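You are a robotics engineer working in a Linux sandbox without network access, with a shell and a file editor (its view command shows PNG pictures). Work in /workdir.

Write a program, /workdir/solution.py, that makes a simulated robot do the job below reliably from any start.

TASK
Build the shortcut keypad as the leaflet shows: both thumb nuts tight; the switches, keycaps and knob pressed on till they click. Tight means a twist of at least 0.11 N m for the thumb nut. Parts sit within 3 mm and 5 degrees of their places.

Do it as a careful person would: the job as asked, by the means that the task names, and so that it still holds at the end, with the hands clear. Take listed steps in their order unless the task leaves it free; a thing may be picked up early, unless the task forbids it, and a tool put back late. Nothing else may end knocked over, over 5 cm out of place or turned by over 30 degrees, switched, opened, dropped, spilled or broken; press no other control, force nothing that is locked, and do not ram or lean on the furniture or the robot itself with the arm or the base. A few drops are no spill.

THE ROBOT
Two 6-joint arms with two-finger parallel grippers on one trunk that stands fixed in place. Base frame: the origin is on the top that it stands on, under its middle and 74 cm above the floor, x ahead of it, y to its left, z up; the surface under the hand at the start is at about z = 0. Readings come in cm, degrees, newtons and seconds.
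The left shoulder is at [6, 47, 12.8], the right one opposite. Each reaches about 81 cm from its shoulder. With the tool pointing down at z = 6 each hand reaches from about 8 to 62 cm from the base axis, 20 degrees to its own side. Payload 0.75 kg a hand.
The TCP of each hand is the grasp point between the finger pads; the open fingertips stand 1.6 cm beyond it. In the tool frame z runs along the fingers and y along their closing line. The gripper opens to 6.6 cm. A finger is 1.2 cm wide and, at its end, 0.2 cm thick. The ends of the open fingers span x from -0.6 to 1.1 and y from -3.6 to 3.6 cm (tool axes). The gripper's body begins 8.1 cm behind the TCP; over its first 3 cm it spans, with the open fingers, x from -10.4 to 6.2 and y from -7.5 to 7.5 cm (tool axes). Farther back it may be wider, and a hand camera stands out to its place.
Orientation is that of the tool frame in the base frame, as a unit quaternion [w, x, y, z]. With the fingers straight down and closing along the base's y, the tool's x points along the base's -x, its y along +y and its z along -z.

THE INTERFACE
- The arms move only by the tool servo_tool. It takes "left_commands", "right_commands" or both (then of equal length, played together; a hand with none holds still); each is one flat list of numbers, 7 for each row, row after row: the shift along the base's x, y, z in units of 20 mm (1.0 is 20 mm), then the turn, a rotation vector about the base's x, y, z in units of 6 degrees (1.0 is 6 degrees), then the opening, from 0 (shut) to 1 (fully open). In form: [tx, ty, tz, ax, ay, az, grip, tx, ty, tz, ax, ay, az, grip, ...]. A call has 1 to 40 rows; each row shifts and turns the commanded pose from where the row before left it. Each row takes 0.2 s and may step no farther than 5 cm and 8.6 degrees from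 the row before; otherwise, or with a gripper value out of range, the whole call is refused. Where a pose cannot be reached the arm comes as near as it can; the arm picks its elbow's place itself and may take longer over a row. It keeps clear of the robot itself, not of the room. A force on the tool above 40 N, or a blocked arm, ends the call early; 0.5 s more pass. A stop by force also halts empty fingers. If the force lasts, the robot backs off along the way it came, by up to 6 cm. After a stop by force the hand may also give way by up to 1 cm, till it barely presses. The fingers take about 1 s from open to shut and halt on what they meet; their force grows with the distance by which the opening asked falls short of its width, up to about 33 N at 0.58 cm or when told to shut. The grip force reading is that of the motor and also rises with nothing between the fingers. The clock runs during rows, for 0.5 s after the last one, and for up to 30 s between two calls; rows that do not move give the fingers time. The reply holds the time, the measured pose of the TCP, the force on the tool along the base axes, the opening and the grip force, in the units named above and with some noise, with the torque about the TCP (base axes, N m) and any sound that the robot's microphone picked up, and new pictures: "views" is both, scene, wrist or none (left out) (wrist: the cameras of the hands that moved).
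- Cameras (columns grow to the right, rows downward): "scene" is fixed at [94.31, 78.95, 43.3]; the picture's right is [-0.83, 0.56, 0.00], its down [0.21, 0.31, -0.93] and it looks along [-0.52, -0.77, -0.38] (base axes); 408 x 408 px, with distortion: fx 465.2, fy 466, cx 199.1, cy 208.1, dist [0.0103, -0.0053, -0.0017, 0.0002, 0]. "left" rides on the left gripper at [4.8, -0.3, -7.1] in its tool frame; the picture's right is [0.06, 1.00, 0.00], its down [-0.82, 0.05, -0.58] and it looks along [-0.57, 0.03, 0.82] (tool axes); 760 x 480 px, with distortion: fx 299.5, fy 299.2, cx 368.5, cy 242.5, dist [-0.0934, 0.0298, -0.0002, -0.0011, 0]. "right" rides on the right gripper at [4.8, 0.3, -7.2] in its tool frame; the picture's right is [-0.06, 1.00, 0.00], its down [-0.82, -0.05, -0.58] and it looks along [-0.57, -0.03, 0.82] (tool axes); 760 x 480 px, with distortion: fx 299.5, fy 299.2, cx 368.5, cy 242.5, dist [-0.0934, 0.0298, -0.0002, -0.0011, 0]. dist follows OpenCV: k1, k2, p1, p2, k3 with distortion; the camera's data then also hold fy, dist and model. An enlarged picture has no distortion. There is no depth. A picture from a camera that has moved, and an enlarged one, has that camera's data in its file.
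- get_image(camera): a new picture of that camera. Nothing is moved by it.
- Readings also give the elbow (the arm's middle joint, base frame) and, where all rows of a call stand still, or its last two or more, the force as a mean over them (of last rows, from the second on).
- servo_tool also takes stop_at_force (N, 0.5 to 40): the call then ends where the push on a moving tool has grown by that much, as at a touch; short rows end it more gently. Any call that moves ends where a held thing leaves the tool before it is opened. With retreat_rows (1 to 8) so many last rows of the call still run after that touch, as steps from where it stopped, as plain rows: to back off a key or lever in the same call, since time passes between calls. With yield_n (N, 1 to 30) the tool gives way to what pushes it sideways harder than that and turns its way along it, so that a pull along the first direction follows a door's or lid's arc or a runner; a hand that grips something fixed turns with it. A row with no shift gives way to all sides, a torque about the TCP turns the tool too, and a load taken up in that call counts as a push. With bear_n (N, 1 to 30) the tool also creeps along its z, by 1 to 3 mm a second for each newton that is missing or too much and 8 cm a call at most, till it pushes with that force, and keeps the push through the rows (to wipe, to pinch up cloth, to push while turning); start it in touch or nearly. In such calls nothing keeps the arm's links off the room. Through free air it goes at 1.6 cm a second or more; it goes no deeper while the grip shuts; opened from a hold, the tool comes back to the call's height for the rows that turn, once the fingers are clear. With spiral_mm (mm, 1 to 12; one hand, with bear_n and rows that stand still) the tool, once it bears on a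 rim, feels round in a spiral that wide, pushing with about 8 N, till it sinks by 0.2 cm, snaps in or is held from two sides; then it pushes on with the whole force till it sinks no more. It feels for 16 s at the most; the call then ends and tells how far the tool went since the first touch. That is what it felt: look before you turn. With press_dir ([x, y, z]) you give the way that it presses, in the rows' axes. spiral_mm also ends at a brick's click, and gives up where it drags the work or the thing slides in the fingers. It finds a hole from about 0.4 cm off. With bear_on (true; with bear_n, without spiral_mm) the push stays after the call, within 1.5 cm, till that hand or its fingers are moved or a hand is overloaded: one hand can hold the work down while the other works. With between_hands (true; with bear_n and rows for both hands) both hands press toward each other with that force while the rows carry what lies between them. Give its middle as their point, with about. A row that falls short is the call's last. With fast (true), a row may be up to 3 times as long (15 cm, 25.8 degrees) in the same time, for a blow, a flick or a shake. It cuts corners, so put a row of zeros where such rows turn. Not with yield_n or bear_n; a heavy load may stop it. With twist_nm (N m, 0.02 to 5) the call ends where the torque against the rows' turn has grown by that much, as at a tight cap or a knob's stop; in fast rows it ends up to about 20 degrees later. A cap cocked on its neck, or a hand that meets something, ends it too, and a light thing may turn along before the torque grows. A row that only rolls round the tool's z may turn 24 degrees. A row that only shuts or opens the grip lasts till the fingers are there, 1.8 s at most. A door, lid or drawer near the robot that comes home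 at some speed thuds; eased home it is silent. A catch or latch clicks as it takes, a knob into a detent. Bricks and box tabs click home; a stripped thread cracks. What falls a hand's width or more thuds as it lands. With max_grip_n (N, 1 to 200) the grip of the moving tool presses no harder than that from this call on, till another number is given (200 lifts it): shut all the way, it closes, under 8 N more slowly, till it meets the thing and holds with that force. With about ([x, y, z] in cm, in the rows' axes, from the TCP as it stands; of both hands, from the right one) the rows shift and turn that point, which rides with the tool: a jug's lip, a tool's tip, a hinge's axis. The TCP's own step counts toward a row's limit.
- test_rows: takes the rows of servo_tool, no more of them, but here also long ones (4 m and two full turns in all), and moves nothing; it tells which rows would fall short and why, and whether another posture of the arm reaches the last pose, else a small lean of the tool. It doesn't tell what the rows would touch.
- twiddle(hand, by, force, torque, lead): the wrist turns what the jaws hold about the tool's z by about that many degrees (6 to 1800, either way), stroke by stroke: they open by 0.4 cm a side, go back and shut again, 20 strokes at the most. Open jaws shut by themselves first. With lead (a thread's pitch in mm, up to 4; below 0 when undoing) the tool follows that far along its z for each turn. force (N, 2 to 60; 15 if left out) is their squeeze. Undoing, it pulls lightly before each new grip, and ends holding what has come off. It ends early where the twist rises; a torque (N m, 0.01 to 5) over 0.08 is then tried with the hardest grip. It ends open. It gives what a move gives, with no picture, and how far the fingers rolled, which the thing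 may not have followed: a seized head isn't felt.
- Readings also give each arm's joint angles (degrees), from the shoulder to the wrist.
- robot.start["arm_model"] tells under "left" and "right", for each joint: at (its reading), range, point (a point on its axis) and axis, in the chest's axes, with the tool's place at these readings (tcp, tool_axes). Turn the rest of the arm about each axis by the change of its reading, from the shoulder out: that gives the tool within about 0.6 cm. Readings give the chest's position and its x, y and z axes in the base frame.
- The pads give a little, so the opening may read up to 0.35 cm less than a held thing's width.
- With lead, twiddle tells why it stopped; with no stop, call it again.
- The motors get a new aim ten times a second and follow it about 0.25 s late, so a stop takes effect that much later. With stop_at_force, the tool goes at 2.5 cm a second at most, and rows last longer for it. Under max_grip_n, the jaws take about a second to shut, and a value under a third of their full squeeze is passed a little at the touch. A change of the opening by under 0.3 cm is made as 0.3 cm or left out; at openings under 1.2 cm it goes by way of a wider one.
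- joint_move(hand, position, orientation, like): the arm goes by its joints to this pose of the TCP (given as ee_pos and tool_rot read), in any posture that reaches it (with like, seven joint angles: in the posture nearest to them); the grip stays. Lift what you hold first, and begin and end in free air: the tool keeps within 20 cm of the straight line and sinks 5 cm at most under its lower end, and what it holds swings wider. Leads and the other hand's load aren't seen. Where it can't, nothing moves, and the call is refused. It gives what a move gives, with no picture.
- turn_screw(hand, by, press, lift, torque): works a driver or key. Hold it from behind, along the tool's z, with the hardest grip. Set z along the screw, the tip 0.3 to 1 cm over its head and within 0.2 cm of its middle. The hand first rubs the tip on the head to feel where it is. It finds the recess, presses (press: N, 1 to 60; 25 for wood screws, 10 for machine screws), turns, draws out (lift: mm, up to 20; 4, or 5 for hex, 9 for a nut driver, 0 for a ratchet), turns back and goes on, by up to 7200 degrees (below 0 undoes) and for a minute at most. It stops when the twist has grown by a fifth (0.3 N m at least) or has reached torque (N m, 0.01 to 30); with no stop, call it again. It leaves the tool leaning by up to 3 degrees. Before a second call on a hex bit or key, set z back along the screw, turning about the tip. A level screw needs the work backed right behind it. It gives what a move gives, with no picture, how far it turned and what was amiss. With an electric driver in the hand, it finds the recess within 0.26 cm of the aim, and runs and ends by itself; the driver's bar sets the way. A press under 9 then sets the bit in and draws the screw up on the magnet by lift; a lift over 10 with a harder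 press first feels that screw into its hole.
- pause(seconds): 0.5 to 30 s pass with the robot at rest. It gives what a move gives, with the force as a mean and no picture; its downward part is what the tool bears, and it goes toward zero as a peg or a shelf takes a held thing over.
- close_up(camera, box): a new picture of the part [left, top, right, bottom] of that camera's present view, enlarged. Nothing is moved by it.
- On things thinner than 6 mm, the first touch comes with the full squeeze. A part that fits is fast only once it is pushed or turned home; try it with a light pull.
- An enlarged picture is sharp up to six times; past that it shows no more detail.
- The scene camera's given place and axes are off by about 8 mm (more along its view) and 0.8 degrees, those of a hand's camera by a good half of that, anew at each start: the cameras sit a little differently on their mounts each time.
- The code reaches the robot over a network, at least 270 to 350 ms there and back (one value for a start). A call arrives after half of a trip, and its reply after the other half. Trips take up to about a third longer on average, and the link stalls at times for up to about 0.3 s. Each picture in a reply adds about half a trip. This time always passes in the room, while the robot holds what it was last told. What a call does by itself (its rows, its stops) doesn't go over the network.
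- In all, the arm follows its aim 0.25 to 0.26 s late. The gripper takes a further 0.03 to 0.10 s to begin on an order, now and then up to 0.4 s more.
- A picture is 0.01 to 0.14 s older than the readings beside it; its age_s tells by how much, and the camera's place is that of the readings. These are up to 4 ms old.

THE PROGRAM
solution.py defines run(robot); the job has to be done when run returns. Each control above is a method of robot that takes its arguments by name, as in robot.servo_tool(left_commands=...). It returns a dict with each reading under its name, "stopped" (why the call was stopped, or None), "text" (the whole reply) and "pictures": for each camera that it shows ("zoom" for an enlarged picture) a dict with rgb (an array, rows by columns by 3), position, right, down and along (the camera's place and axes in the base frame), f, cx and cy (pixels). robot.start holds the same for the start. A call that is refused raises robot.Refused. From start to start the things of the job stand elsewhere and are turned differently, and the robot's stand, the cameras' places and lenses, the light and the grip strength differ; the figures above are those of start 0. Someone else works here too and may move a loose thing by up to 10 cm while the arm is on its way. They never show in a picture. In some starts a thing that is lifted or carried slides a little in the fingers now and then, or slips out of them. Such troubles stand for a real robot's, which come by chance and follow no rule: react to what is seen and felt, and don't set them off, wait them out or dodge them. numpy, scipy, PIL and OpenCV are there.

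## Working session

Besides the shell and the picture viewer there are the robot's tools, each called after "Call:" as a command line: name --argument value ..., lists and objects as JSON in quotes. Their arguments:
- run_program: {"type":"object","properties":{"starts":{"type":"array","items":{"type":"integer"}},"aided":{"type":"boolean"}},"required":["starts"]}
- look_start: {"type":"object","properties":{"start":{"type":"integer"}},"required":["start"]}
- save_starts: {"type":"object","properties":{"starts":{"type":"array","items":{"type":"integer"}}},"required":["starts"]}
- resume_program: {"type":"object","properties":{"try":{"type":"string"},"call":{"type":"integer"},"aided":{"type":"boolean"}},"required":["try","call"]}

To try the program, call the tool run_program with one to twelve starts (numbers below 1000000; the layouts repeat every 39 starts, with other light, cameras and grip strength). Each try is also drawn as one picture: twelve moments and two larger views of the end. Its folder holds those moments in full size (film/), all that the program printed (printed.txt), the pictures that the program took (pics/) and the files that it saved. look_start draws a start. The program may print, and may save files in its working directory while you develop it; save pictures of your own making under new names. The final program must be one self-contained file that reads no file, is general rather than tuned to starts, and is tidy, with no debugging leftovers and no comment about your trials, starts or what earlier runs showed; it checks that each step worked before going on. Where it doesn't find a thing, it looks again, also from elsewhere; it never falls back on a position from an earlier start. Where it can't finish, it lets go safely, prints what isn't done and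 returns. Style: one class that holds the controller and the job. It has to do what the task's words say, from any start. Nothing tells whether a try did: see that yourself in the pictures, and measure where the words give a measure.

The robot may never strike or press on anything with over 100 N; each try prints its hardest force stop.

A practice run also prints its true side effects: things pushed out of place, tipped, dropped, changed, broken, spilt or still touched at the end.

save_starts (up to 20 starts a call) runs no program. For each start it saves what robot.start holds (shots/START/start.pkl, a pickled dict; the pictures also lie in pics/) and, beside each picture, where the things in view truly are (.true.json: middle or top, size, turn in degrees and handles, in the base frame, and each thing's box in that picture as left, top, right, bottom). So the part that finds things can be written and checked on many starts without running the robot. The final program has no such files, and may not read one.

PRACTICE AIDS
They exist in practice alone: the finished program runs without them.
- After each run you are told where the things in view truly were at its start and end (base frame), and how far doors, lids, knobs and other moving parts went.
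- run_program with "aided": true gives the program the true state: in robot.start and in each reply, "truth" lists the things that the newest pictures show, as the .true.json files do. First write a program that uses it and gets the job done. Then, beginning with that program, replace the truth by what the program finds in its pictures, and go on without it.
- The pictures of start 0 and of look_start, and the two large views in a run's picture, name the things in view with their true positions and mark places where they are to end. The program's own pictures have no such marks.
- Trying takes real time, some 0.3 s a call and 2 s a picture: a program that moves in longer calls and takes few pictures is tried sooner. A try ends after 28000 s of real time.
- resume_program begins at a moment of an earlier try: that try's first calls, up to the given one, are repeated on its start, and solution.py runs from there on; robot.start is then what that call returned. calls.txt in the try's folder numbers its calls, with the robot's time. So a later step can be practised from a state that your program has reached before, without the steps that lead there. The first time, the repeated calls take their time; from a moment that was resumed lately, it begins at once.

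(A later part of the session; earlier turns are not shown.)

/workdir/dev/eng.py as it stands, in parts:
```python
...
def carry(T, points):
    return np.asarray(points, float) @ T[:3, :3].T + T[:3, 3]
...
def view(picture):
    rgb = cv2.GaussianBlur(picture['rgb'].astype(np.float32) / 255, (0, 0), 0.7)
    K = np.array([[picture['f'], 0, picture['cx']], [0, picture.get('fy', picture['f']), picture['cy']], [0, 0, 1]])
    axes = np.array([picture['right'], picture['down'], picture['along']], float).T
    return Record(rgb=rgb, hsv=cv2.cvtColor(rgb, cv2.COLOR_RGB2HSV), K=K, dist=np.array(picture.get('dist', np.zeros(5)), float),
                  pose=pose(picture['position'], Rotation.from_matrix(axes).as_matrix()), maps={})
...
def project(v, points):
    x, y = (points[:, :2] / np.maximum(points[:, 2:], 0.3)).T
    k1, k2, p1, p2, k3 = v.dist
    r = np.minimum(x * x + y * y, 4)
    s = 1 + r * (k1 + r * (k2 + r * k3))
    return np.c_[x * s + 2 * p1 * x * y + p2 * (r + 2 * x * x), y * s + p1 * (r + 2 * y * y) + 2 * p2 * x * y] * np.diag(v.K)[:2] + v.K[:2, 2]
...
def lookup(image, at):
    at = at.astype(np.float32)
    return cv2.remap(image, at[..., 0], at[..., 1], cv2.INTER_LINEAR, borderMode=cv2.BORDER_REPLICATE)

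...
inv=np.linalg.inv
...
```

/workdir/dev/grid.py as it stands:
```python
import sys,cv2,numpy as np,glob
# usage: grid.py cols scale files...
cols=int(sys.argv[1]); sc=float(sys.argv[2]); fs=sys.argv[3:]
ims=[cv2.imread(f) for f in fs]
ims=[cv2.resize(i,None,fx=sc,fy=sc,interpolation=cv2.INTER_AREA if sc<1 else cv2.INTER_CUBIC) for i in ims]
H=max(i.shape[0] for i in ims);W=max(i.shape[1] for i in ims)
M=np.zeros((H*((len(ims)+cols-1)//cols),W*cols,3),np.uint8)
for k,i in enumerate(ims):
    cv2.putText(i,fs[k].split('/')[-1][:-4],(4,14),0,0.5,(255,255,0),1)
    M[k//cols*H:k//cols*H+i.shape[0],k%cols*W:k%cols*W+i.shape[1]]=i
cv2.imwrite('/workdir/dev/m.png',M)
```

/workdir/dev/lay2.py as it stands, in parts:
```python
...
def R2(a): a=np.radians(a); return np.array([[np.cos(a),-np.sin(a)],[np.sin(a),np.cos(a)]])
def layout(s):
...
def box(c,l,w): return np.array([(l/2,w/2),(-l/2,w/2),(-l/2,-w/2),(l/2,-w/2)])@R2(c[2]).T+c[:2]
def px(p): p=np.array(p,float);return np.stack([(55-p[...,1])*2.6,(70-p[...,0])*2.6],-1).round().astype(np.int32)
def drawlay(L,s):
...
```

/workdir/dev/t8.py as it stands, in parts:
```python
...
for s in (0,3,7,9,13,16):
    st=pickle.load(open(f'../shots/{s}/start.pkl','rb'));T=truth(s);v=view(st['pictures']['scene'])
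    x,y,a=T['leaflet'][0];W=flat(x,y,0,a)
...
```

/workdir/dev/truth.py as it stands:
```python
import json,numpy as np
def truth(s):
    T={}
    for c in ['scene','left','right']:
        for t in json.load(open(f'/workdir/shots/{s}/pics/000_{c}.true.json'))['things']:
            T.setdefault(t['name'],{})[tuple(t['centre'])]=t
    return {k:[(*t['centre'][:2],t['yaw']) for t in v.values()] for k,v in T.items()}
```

View /workdir/runs/005_start1/film.png

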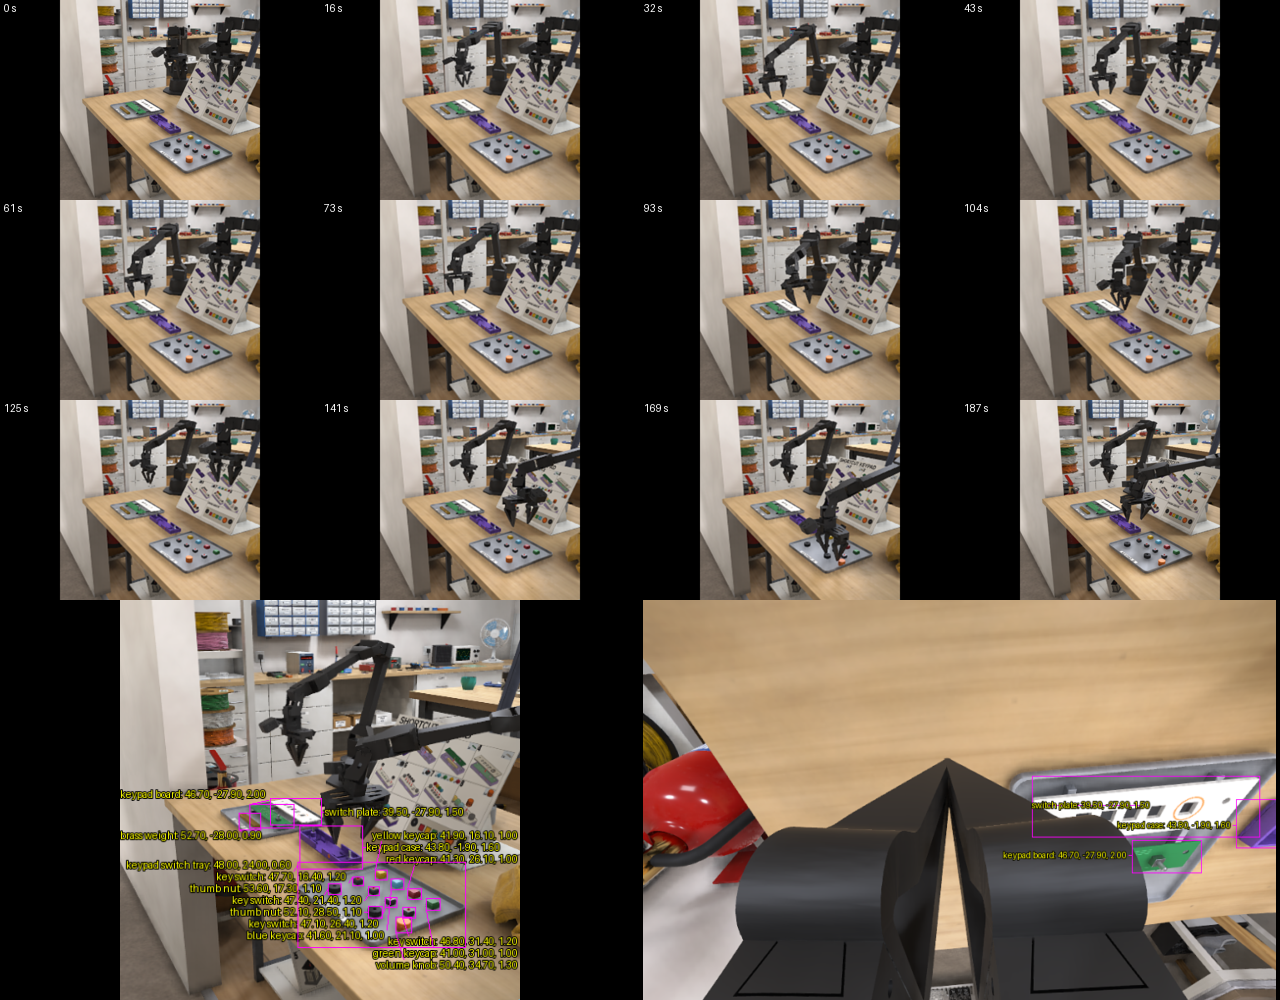

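```bash
cd /workdir/dev; cat > plan1.py <<'E'
from lay2 import *
SH={'left':np.array([6,47,12.8]),'right':np.array([6,-47,12.8])}
def spheres(h,P,yaw,tilt,spin=False):
    # P (N,3), yaw, tilt (N) degrees
    a,t=np.radians(yaw),np.radians(tilt)
    f=np.c_[np.cos(a),np.sin(a),0*a];up=np.array([0,0,1.])
    Z=-np.cos(t)[:,None]*up-np.sin(t)[:,None]*f; X=-np.cos(t)[:,None]*f+np.sin(t)[:,None]*up; Y=np.cross(Z,X)
    W=P-19.97*Z;w=W-SH[h];r=np.hypot(w[:,0],w[:,1]);d=np.linalg.norm(w,axis=1);u=np.c_[w[:,:2]/r[:,None],0*r]
    L=np.hypot(5.955,30);off=np.arctan2(5.955,30);b=np.arccos(np.clip((d*d-L*L-900)/(60*L),-1,1))
    q=np.arctan2(r,w[:,2])-np.arctan2(30*np.sin(b),L+30*np.cos(b))
    dirn=lambda q:np.sin(q)[:,None]*u+np.cos(q)[:,None]*up
    E=SH[h]+L*dirn(q);C=SH[h]+30*dirn(q-off)
    S=[(SH[h]+k*(C-SH[h]),3) for k in np.linspace(.4,1,8)]+[(E,5)]+[(E+k*(W-E),3.3) for k in np.linspace(.1,1,10)]+[(W,4)]
    if spin: S+=[(P-10*Z+8*(np.cos(k)*X+np.sin(k)*Y),3) for k in np.arange(12)*np.pi/6]
    else: S+=[(P-10*Z+x*X+y*Y,rr) for x,y,rr in((-8,0,3.2),(0,5.5,2.5),(0,-5.5,2.5),(4.5,0,2.8))]
    return S,d
def leafdist(Q,lf):
    q=np.c_[(Q[:,:2]-lf[:2])@R2(lf[2]),Q[:,2]]+[0,9.65,0]
    e=np.array([0,13.5,26.5]);n=np.linalg.norm(e);e/=n
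    c=np.clip(q@e,0,n)[:,None]*e;c[:,0]=np.clip(q[:,0],-21,21)
    return np.linalg.norm(q-c,axis=1)
def clear(h,P,yaw,tilt,lf,spin=False):
    S,d=spheres(h,P,yaw,tilt,spin)
    return np.min([leafdist(Q,lf)-r for Q,r in S],0),59.3-d
def boxdist(Q,c,l,w):
    q=np.abs((Q-c[:2])@R2(c[2]))-(l/2,w/2)
    return np.linalg.norm(np.maximum(q,0),axis=-1)+np.minimum(q.max(-1),0)
G=np.array(np.meshgrid(np.arange(20,58.),np.arange(-20,48.),np.arange(0,180,10.))).reshape(3,-1).T
def along(G,x,y=0,z=2):
    a=np.radians(G[:,2]);return np.c_[G[:,0]+x*np.cos(a)-y*np.sin(a),G[:,1]+x*np.sin(a)+y*np.cos(a),0*a+z]
def margins(L):
    foot=np.min([boxdist(along(G,x,y)[:,:2],L[n],l,w) for x in np.linspace(-10.2,10.2,7) for y in(-3.2,3.2) for n,l,w in(('A',24,22),('B',24,22),('leaf',42,19.3))],0)
    g=G[foot>0];M={'foot':foot[foot>0]};z=0*g[:,0]
    for h in('left','right'):
        for x in(-8.6,8.6): M[h,x]=np.minimum(*clear(h,along(g,x,.5,2.8),z,z,L['leaf'],True))
    M['R']=np.max([np.minimum(*clear('right',along(g,0,0,1.5),g[:,2]+180,z+t,L['leaf'])) for t in(0,10,20,25)],0)
    M['keys']=np.max([np.min([np.minimum(*clear('left',along(g,x,0,2.5),g[:,2]+k,z+t,L['leaf'])) for x in(-5.4,5)],0) for t in(0,10,20) for k in (0,90,180,270)],0)
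    return g,M
if __name__=='__main__':
  ims=[]
  for s in range(40):
    L=layout(s);g,M=margins(L);im=drawlay(L,s);out=[]
    for name,m,c in(('single',np.min([M['foot'],M['left',-8.6],M['left',8.6],M['R'],M['keys']],0),(0,0,255)),
                 ('bothnuts',np.min([M['foot'],M['right',-8.6],M['left',8.6],M['R'],M['keys']],0),(255,0,0)),
                 ('Lonly',np.min([M['foot'],M['left',-8.6],M['left',8.6],M['keys']],0),(0,160,255))):
        k=np.argmax(np.minimum(m,2.5)-.003*np.hypot(*(g[:,:2]-L['case'][:2]).T));out.append(f'{name} {m[k]:.1f} {g[k]}');cv2.polylines(im,[px(box(g[k],20.4,5.4))],True,c)
    print(s,*out,sep='  ');ims.append(im)
  cv2.imwrite('m.png',np.vstack([np.hstack(ims[i:i+5]) for i in range(0,40,5)]))
E
time python3 plan1.py
```

```text
0  single -0.1 [45.  7. 30.]  bothnuts 2.0 [40.  7. 90.]  Lonly 2.7 [ 27.  42. 170.]
1  single 1.1 [ 34.   7. 100.]  bothnuts 2.6 [37. -1. 80.]  Lonly 2.7 [ 23.  33. 160.]
2  single -0.3 [ 34.   5. 100.]  bothnuts 0.8 [ 39.  -1. 120.]  Lonly 2.6 [ 25.  23. 160.]
3  single 0.5 [39.  8. 90.]  bothnuts 1.3 [39. -1. 90.]  Lonly 2.6 [29. 27.  0.]
4  single -3.8 [42. -3. 40.]  bothnuts 0.0 [38. -3. 80.]  Lonly 2.7 [26. 25. 10.]
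5  single 0.3 [44.  6. 30.]  bothnuts 2.5 [40.  5. 90.]  Lonly 2.6 [26. 34.  0.]
6  single -0.0 [37.  6. 90.]  bothnuts 0.4 [ 39.  -2. 100.]  Lonly 2.6 [ 27.  23. 170.]
7  single 0.8 [ 34.   7. 100.]  bothnuts 1.4 [ 36.  -3. 100.]  Lonly 2.7 [21. 23.  0.]
8  single 0.6 [33.  5. 90.]  bothnuts 1.6 [35. -3. 90.]  Lonly 2.5 [ 25.  24. 160.]
9  single 0.3 [34.  5. 90.]  bothnuts 2.2 [ 36.  -1. 100.]  Lonly 2.6 [ 34.  11. 100.]
10  single -0.0 [39. 11. 70.]  bothnuts 1.9 [40.  8. 80.]  Lonly 2.7 [ 29.  39. 170.]
11  single -1.0 [36.  5. 90.]  bothnuts 1.2 [ 39.  -1. 100.]  Lonly 2.7 [ 30.  25. 140.]
12  single -0.9 [43.  6. 70.]  bothnuts 2.0 [ 40.   1. 100.]  Lonly 2.5 [33. 34. 90.]
13  single -3.4 [41. -3. 40.]  bothnuts -0.7 [39. -2. 70.]  Lonly 2.5 [28. 25. 10.]
14  single -1.3 [43.  5. 20.]  bothnuts 0.5 [38.  2. 80.]  Lonly 3.1 [26. 31. 10.]
15  single 0.7 [38. 10. 90.]  bothnuts 2.8 [43.  4. 80.]  Lonly 2.6 [ 39.  14. 100.]
16  single -0.2 [20. 18. 50.]  bothnuts -0.7 [40. -3. 80.]  Lonly 2.8 [27. 21. 10.]
17  single 0.0 [44.  7. 30.]  bothnuts 1.5 [44.  5. 50.]  Lonly 3.0 [25. 37.  0.]
18  single 1.7 [42.  4. 40.]  bothnuts 2.8 [43.  2. 60.]  Lonly 2.7 [37.  9. 90.]
19  single 0.1 [37.  6. 90.]  bothnuts 0.1 [37.  6. 90.]  Lonly 2.5 [27. 23.  0.]
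20  single -4.0 [43. -2. 30.]  bothnuts -0.0 [39. -3. 90.]  Lonly 2.9 [27. 24.  0.]
21  single 0.7 [33.  7. 90.]  bothnuts 1.2 [ 40.  -1. 140.]  Lonly 2.5 [ 24.  23. 160.]
22  single 0.9 [35.  5. 80.]  bothnuts 2.6 [ 37.  -1. 110.]  Lonly 2.6 [ 35.   9. 100.]
23  single 0.6 [34.  5. 90.]  bothnuts 2.1 [ 38.  -1. 110.]  Lonly 2.6 [ 27.  23. 140.]
24  single -0.0 [35.  5. 90.]  bothnuts 1.8 [ 37.  -2. 100.]  Lonly 2.6 [ 28.  25. 140.]
25  single 0.8 [41.  9. 70.]  bothnuts 2.5 [43.  5. 70.]  Lonly 2.5 [46. 10. 40.]
26  single -0.5 [37.  4. 80.]  bothnuts 1.5 [ 38.  -2. 100.]  Lonly 2.6 [36. 24. 90.]
27  single 1.1 [39.  6. 70.]  bothnuts 2.6 [44.  4. 80.]  Lonly 2.5 [ 37.  11. 110.]
28  single -0.6 [45.  7. 30.]  bothnuts 1.4 [41.  7. 90.]  Lonly 2.7 [27. 39.  0.]
29  single 0.4 [44.  7. 30.]  bothnuts 1.9 [44.  5. 50.]  Lonly 2.5 [ 29.  35. 160.]
30  single 1.4 [ 35.   7. 100.]  bothnuts 1.9 [ 40.   0. 130.]  Lonly 2.6 [34. 27. 90.]
31  single -0.7 [ 34.   4. 100.]  bothnuts 0.7 [ 38.  -2. 110.]  Lonly 2.8 [ 26.  22. 160.]
32  single 1.4 [44.  6. 40.]  bothnuts 2.7 [42.  3. 80.]  Lonly 2.5 [ 28.  38. 140.]
33  single 0.0 [37.  5. 80.]  bothnuts 1.8 [ 40.   1. 110.]  Lonly 2.8 [ 30.  26. 140.]
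34  single 0.8 [41.  4. 50.]  bothnuts 2.5 [ 37.   3. 100.]  Lonly 2.6 [ 32.  29. 100.]
35  single -1.0 [36.  4. 90.]  bothnuts 0.6 [ 38.  -3. 110.]  Lonly 2.6 [ 32.  27. 100.]
36  single 0.7 [34.  5. 90.]  bothnuts 2.1 [ 37.  -2. 110.]  Lonly 2.7 [ 26.  24. 140.]
37  single -0.1 [35.  5. 90.]  bothnuts 1.5 [ 38.  -2. 100.]  Lonly 2.5 [ 30.  26. 140.]
38  single -1.1 [35.  5. 90.]  bothnuts 0.5 [ 40.  -2. 120.]  Lonly 2.7 [ 26.  28. 160.]
39  single -0.1 [45.  7. 30.]  bothnuts 2.0 [40.  7. 90.]  Lonly 2.7 [ 27.  42. 170.]
real	0m39.072s
user	0m38.888s
sys	0m0.247s
```

View /workdir/dev/m.png

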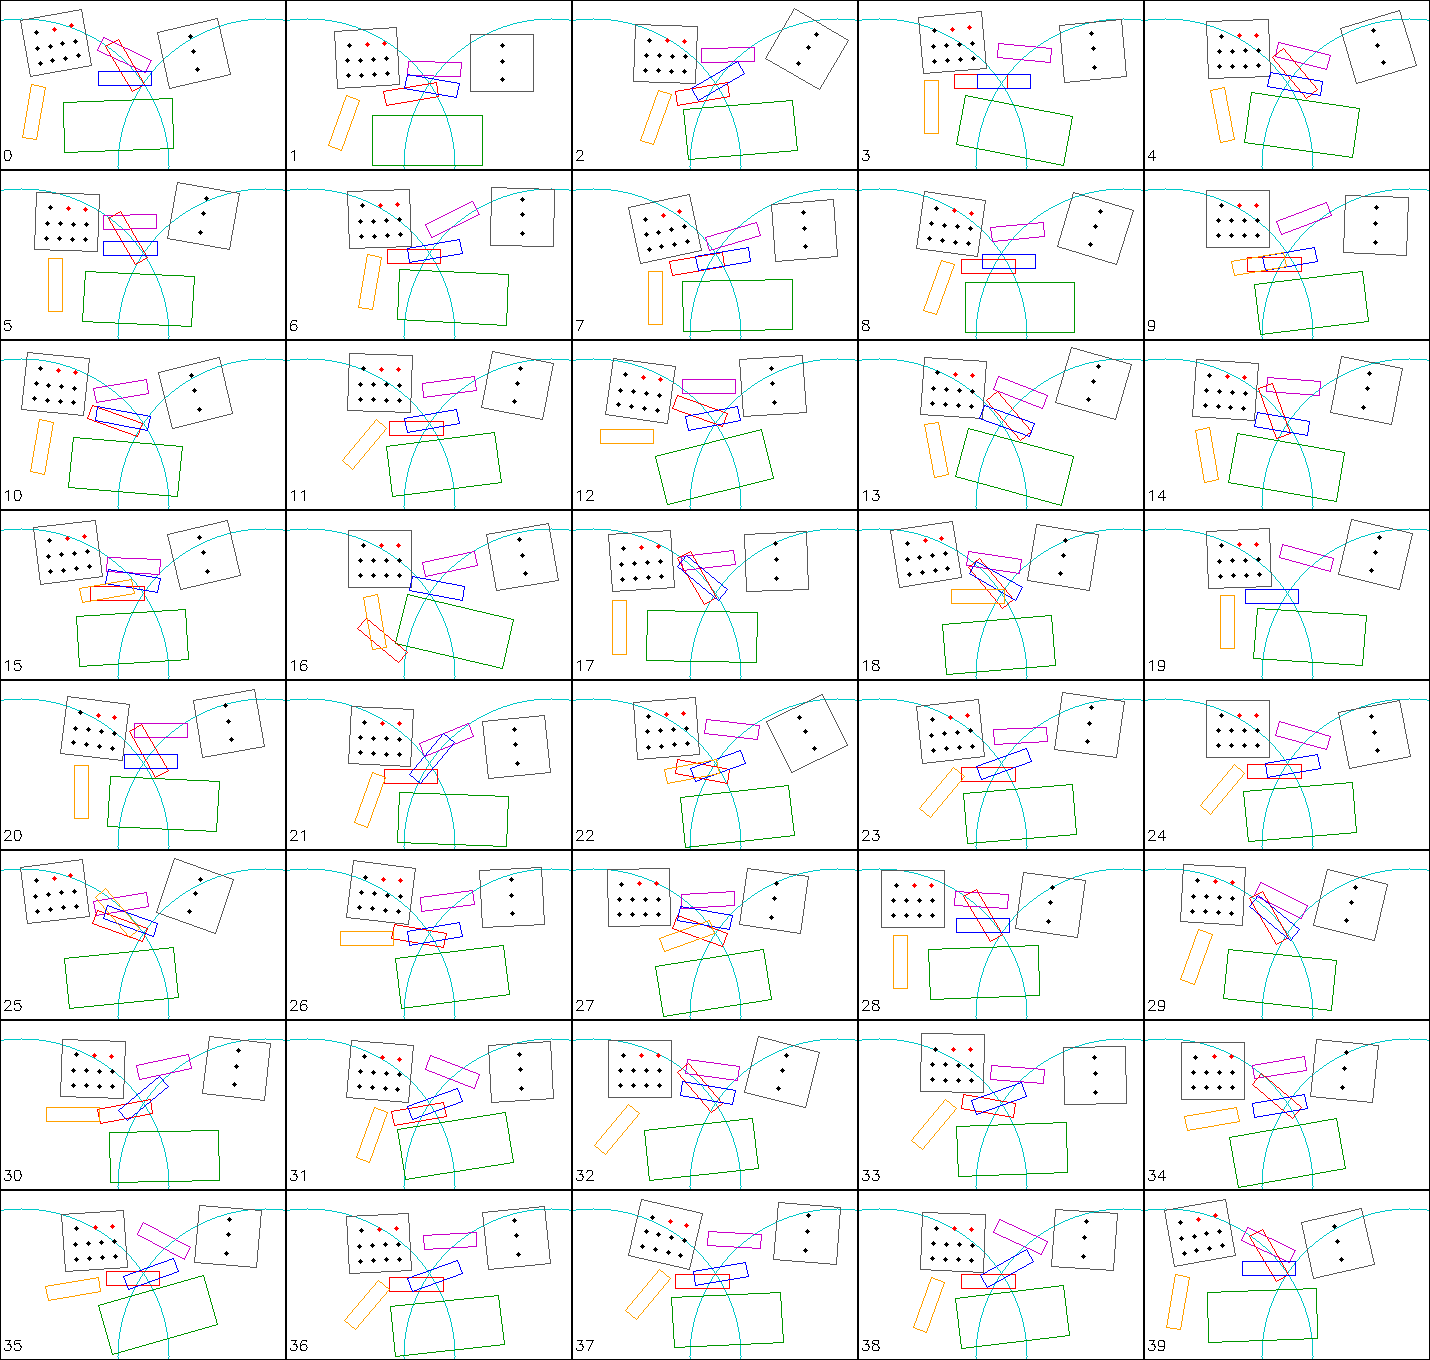

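```bash
cd /workdir/dev; cat > top.py <<'E'
from eng import *
from lay2 import *
ims=[]
for s in (0,2,3,4,10,11,13,16,20,25,28,31):
    st=pickle.load(open(f'../shots/{s}/start.pkl','rb'));row=[]
    X,Y=np.meshgrid(np.arange(70,0,-.25),np.arange(90,-10,-.25),indexing='ij')
    tot=None
    for c in('left',):
        v=view(st['pictures'][c]);P=carry(inv(v.pose),np.c_[X.ravel(),Y.ravel(),0*X.ravel()])
        at=project(v,P).reshape(*X.shape,2);ok=((at>0)&(at<(760,480))).all(2)&(P[:,2]>1).reshape(X.shape)
        im=(lookup(v.rgb,at)[...,::-1]*255*ok[...,None]).astype(np.uint8).copy()
    for y in range(0,90,10): cv2.putText(im,str(y),((90-y)*4-5,275),0,.4,(0,255,255))
    for x in range(10,70,10): cv2.putText(im,str(x),(0,(70-x)*4+4),0,.4,(0,255,255))
    cv2.putText(im,str(s),(20,20),0,.6,(0,0,255));ims.append(im)
cv2.imwrite('m.png',np.vstack([np.hstack(ims[i:i+4]) for i in(0,4,8)]))
E
python3 top.py
```

```text
(no output)
```

View /workdir/dev/m.png

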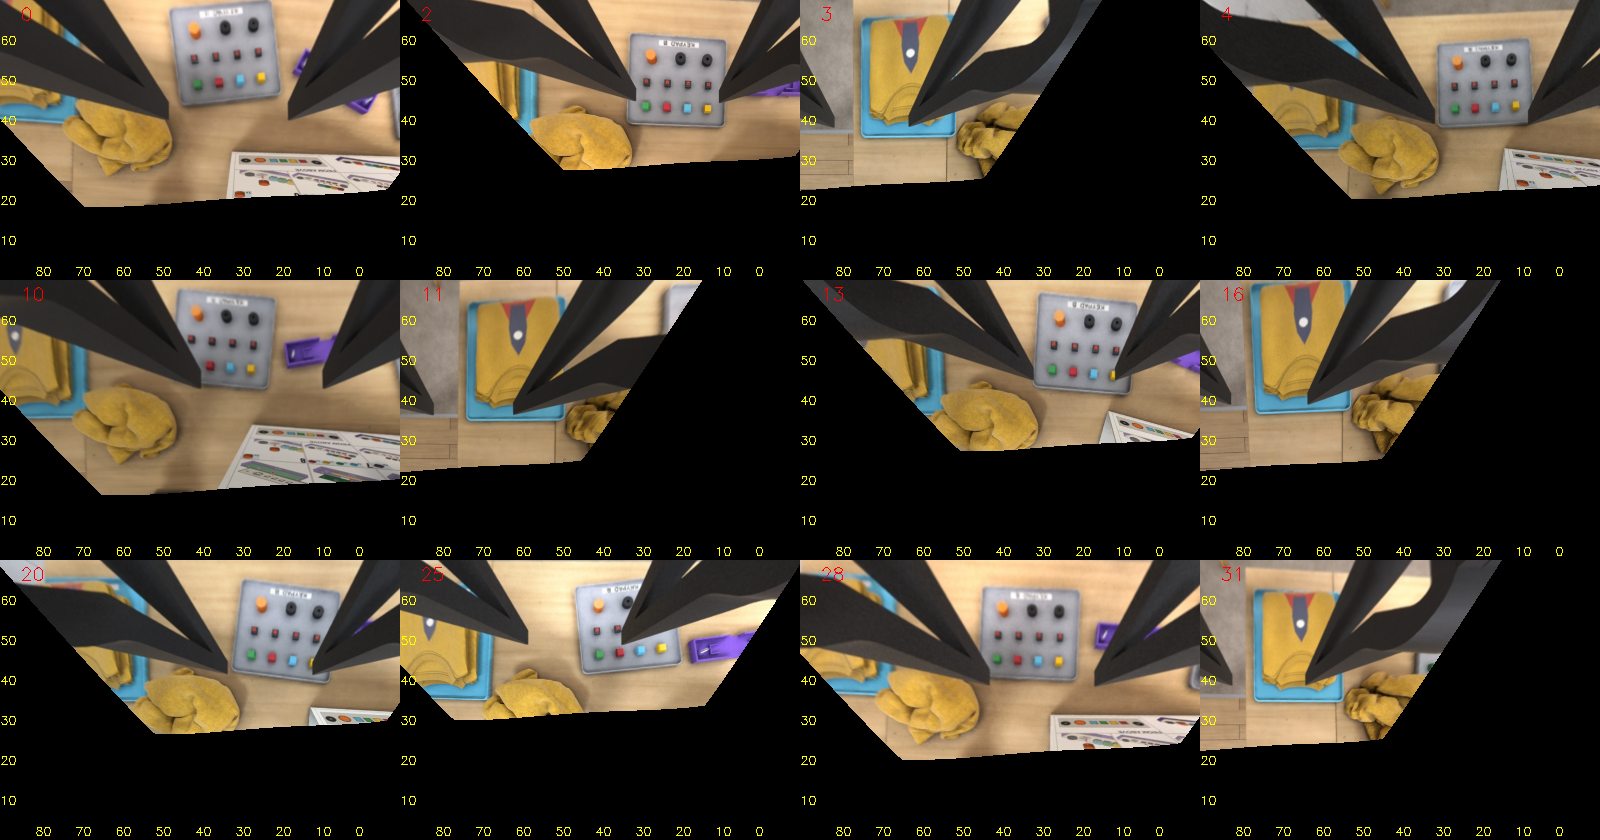

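```bash
cd /workdir/dev; python3 - <<'E'
import json,glob
from lay2 import *
names={}
for s in range(40):
    for c in ['scene','left','right']:
        for t in json.load(open(f'/workdir/shots/{s}/pics/000_{c}.true.json'))['things']:
            names.setdefault(t['name'],[]).append((s,t['centre'],t['size'],t['yaw']))
for k,v in names.items(): print(k,len(v),v[0])
for s in range(40):
    L=layout(s);print(s,'case',L['case'],'A',L['A'].round(1),'B',L['B'].round(1),'leaf',L['leaf'],'B-leaf',(L['B'][1]-L['leaf'][1]).round(1))
E
```

```text
keypad case 120 (0, [48.9, 7.2, 1.6], [20.4, 5.4, 3.2], 65.0)
brass weight 120 (0, [56.2, -17.9, 0.9], [11.0, 1.6, 1.0], 103.0)
keypad board 120 (0, [50.3, -19.2, 2.0], [19.2, 4.4, 2.1], 103.0)
switch plate 120 (0, [43.3, -20.8, 1.5], [20.4, 5.4, 0.5], 103.0)
thumb nut 240 (0, [60.2, 27.7, 1.1], [2.5, 2.5, 1.4], 100.0)
key switch 480 (0, [54.4, 26.1, 1.2], [1.6, 1.6, 1.5], 100.0)
red keycap 120 (0, [46.8, 34.9, 1.0], [1.8, 1.8, 1.2], 100.0)
yellow keycap 120 (0, [48.7, 25.0, 1.0], [1.8, 1.8, 1.2], 100.0)
green keycap 120 (0, [45.9, 39.8, 1.0], [1.8, 1.8, 1.2], 100.0)
blue keycap 120 (0, [47.7, 30.0, 1.0], [1.8, 1.8, 1.2], 100.0)
volume knob 120 (0, [57.7, 41.0, 1.3], [2.4, 2.4, 1.7], 100.0)
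leaflet 120 (0, [22.0, 9.6, 13.3], [42.0, 19.3, 26.5], 92.0)
0 case [48.9  7.2 65. ] A [ 49.5 -19.4 103. ] B [ 53.7  33.7 100. ] leaf [22.   9.6 92. ] B-leaf 24.1
1 case [43.8 -1.9 89. ] A [ 45.9 -27.9  90. ] B [47.9 24.  93. ] leaf [16.   0.8 90. ] B-leaf 23.2
2 case [49.1 -4.9 91. ] A [ 51.2 -35.3  60. ] B [49.3 19.2 88. ] leaf [20.2 -9.6 95. ] B-leaf 28.8
3 case [49.8 -8.9 85. ] A [ 50.6 -35.2  95. ] B [53.7 18.9 95. ] leaf [20. -5. 79.] B-leaf 23.9
4 case [48.7 -5.9 76. ] A [ 52.1 -34.9 107. ] B [51.3 18.8 92. ] leaf [22.  -5.5 82. ] B-leaf 24.3
5 case [50.3  5.2 91. ] A [ 52.6 -23.   80. ] B [50.1 29.5 88. ] leaf [20.6  2.  87. ] B-leaf 27.5
6 case [ 51.2  -8.7 116. ] A [ 52.1 -35.7  89. ] B [51.4 19.1 92. ] leaf [21.3 -9.  87. ] B-leaf 28.1
7 case [ 44.6  -6.8 106. ] A [ 47.  -34.4  94. ] B [ 47.5  19.6 102. ] leaf [18.  -8.6 91. ] B-leaf 28.2
8 case [46.3 -6.3 95. ] A [ 47.7 -36.1  73. ] B [49.4 19.4 82. ] leaf [17.3 -7.  90. ] B-leaf 26.4
9 case [ 51.6  -6.3 111. ] A [ 48.9 -34.   88. ] B [51.4 19.  90. ] leaf [19.  -9.2 97. ] B-leaf 28.2
10 case [50.6  8.6 99. ] A [ 49.8 -20.1 104. ] B [53.3 33.8 84. ] leaf [21.4  6.9 85. ] B-leaf 26.9
11 case [52.1 -7.6 98. ] A [ 52.7 -33.8  79. ] B [53.7 19.  88. ] leaf [22.3 -5.5 97. ] B-leaf 24.5
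12 case [52.4  2.5 90. ] A [ 52.6 -22.2  94. ] B [50.7 28.9 82. ] leaf [ 21.2   0.4 104. ] B-leaf 28.5
13 case [50.  -7.3 68. ] A [ 53.5 -35.3  74. ] B [51.8 18.4 86. ] leaf [21.4 -5.1 75. ] B-leaf 23.5
14 case [52.4 -2.3 86. ] A [ 50.7 -30.4  79. ] B [50.9 23.8 86. ] leaf [21.2  0.3 80. ] B-leaf 23.5
15 case [48.8  3.8 87. ] A [ 52.9 -23.3 103. ] B [53.9 29.1 97. ] leaf [20.9  4.2 94. ] B-leaf 24.9
16 case [ 49.5  -8.  102. ] A [ 52.  -35.8 100. ] B [51.4 19.  90. ] leaf [23.5 -9.7 77. ] B-leaf 28.7
17 case [50.8  2.8 97. ] A [ 50.4 -23.4  92. ] B [50.6 28.5 94. ] leaf [21.5  5.2 89. ] B-leaf 23.3
18 case [50.   2.8 82. ] A [ 51.9 -23.6  81. ] B [53.1 29.  99. ] leaf [18.3  0.9 95. ] B-leaf 28.1
19 case [51.7 -7.3 75. ] A [ 53.2 -33.7  77. ] B [51.5 18.7 92. ] leaf [21.4 -8.7 86. ] B-leaf 27.4
20 case [50.8 -6.7 90. ] A [ 53.5 -32.8 100. ] B [51.5 18.6 83. ] leaf [22.5 -7.8 87. ] B-leaf 26.4
21 case [ 47.1  -6.5 112. ] A [ 44.4 -33.3  96. ] B [48.4 18.8 87. ] leaf [16.6 -9.  88. ] B-leaf 27.8
22 case [51.1 -6.3 83. ] A [ 49.6 -35.2 116. ] B [51.5 18.8 94. ] leaf [17.7 -8.3 96. ] B-leaf 27.1
23 case [48.8 -7.3 93. ] A [ 52.8 -33.9  82. ] B [50.5 19.5 96. ] leaf [18.6 -7.1 95. ] B-leaf 26.6
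24 case [48.8 -5.9 74. ] A [ 49.3 -33.5 101. ] B [51.4 19.  90. ] leaf [19.5 -4.9 95. ] B-leaf 23.9
25 case [49.4  8.6 99. ] A [ 52.5 -19.9  71. ] B [54.2 34.2 97. ] leaf [21.   8.4 96. ] B-leaf 25.8
26 case [50.6 -6.8 97. ] A [ 52.  -31.7  93. ] B [53.8 18.7 83. ] leaf [21.5 -8.8 97. ] B-leaf 27.5
27 case [51.1  2.9 93. ] A [ 50.6 -22.5  82. ] B [51.9 29.5 91. ] leaf [19.   0.9 99. ] B-leaf 28.6
28 case [51.   7.6 87. ] A [ 49.1 -18.8  82. ] B [51.4 34.  90. ] leaf [23.2  6.6 92. ] B-leaf 27.4
29 case [50.7  2.5 64. ] A [ 49.1 -24.3  76. ] B [52.9 28.6 87. ] leaf [20.3  2.9 84. ] B-leaf 25.7
30 case [ 52.   -7.9 102. ] A [ 51.5 -35.8  83. ] B [51.3 19.4 88. ] leaf [17.7 -8.  91. ] B-leaf 27.4
31 case [50.2 -8.9 69. ] A [ 50.2 -35.1  93. ] B [50.4 19.1 85. ] leaf [ 21.8 -10.1  99. ] B-leaf 29.2
32 case [50.9  1.2 82. ] A [ 50.1 -25.6  76. ] B [51.4 29.  90. ] leaf [20.4  5.5 96. ] B-leaf 23.5
33 case [49.2 -6.1 86. ] A [ 48.9 -36.   91. ] B [53.6 18.9 89. ] leaf [20.4 -4.2 92. ] B-leaf 23.1
34 case [51.8  3.1 99. ] A [ 50.6 -22.   84. ] B [50.6 28.7 90. ] leaf [ 19.1   0.  100. ] B-leaf 28.7
35 case [50.5 -7.9 62. ] A [ 52.3 -32.7  85. ] B [50.5 18.7 94. ] leaf [ 22.1  -5.7 106. ] B-leaf 24.4
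36 case [50.6 -7.9 94. ] A [ 51.7 -33.5  96. ] B [49.6 19.4 93. ] leaf [18.  -6.8 96. ] B-leaf 26.2
37 case [51.  -7.2 86. ] A [ 53.5 -35.4  85. ] B [53.1 19.2 77. ] leaf [20.2 -4.7 93. ] B-leaf 23.9
38 case [52.1 -7.3 66. ] A [ 51.1 -31.9  86. ] B [50.  18.6 88. ] leaf [21.3 -4.3 97. ] B-leaf 22.9
39 case [48.9  7.2 65. ] A [ 49.5 -19.4 103. ] B [ 53.7  33.7 100. ] leaf [22.   9.6 92. ] B-leaf 24.1
```

```bash
cd /workdir/dev; python3 grid.py 3 1.3 ../shots/{3,11,16,2,25,13}/pics/000_scene.png
```

```text
(no output)
```

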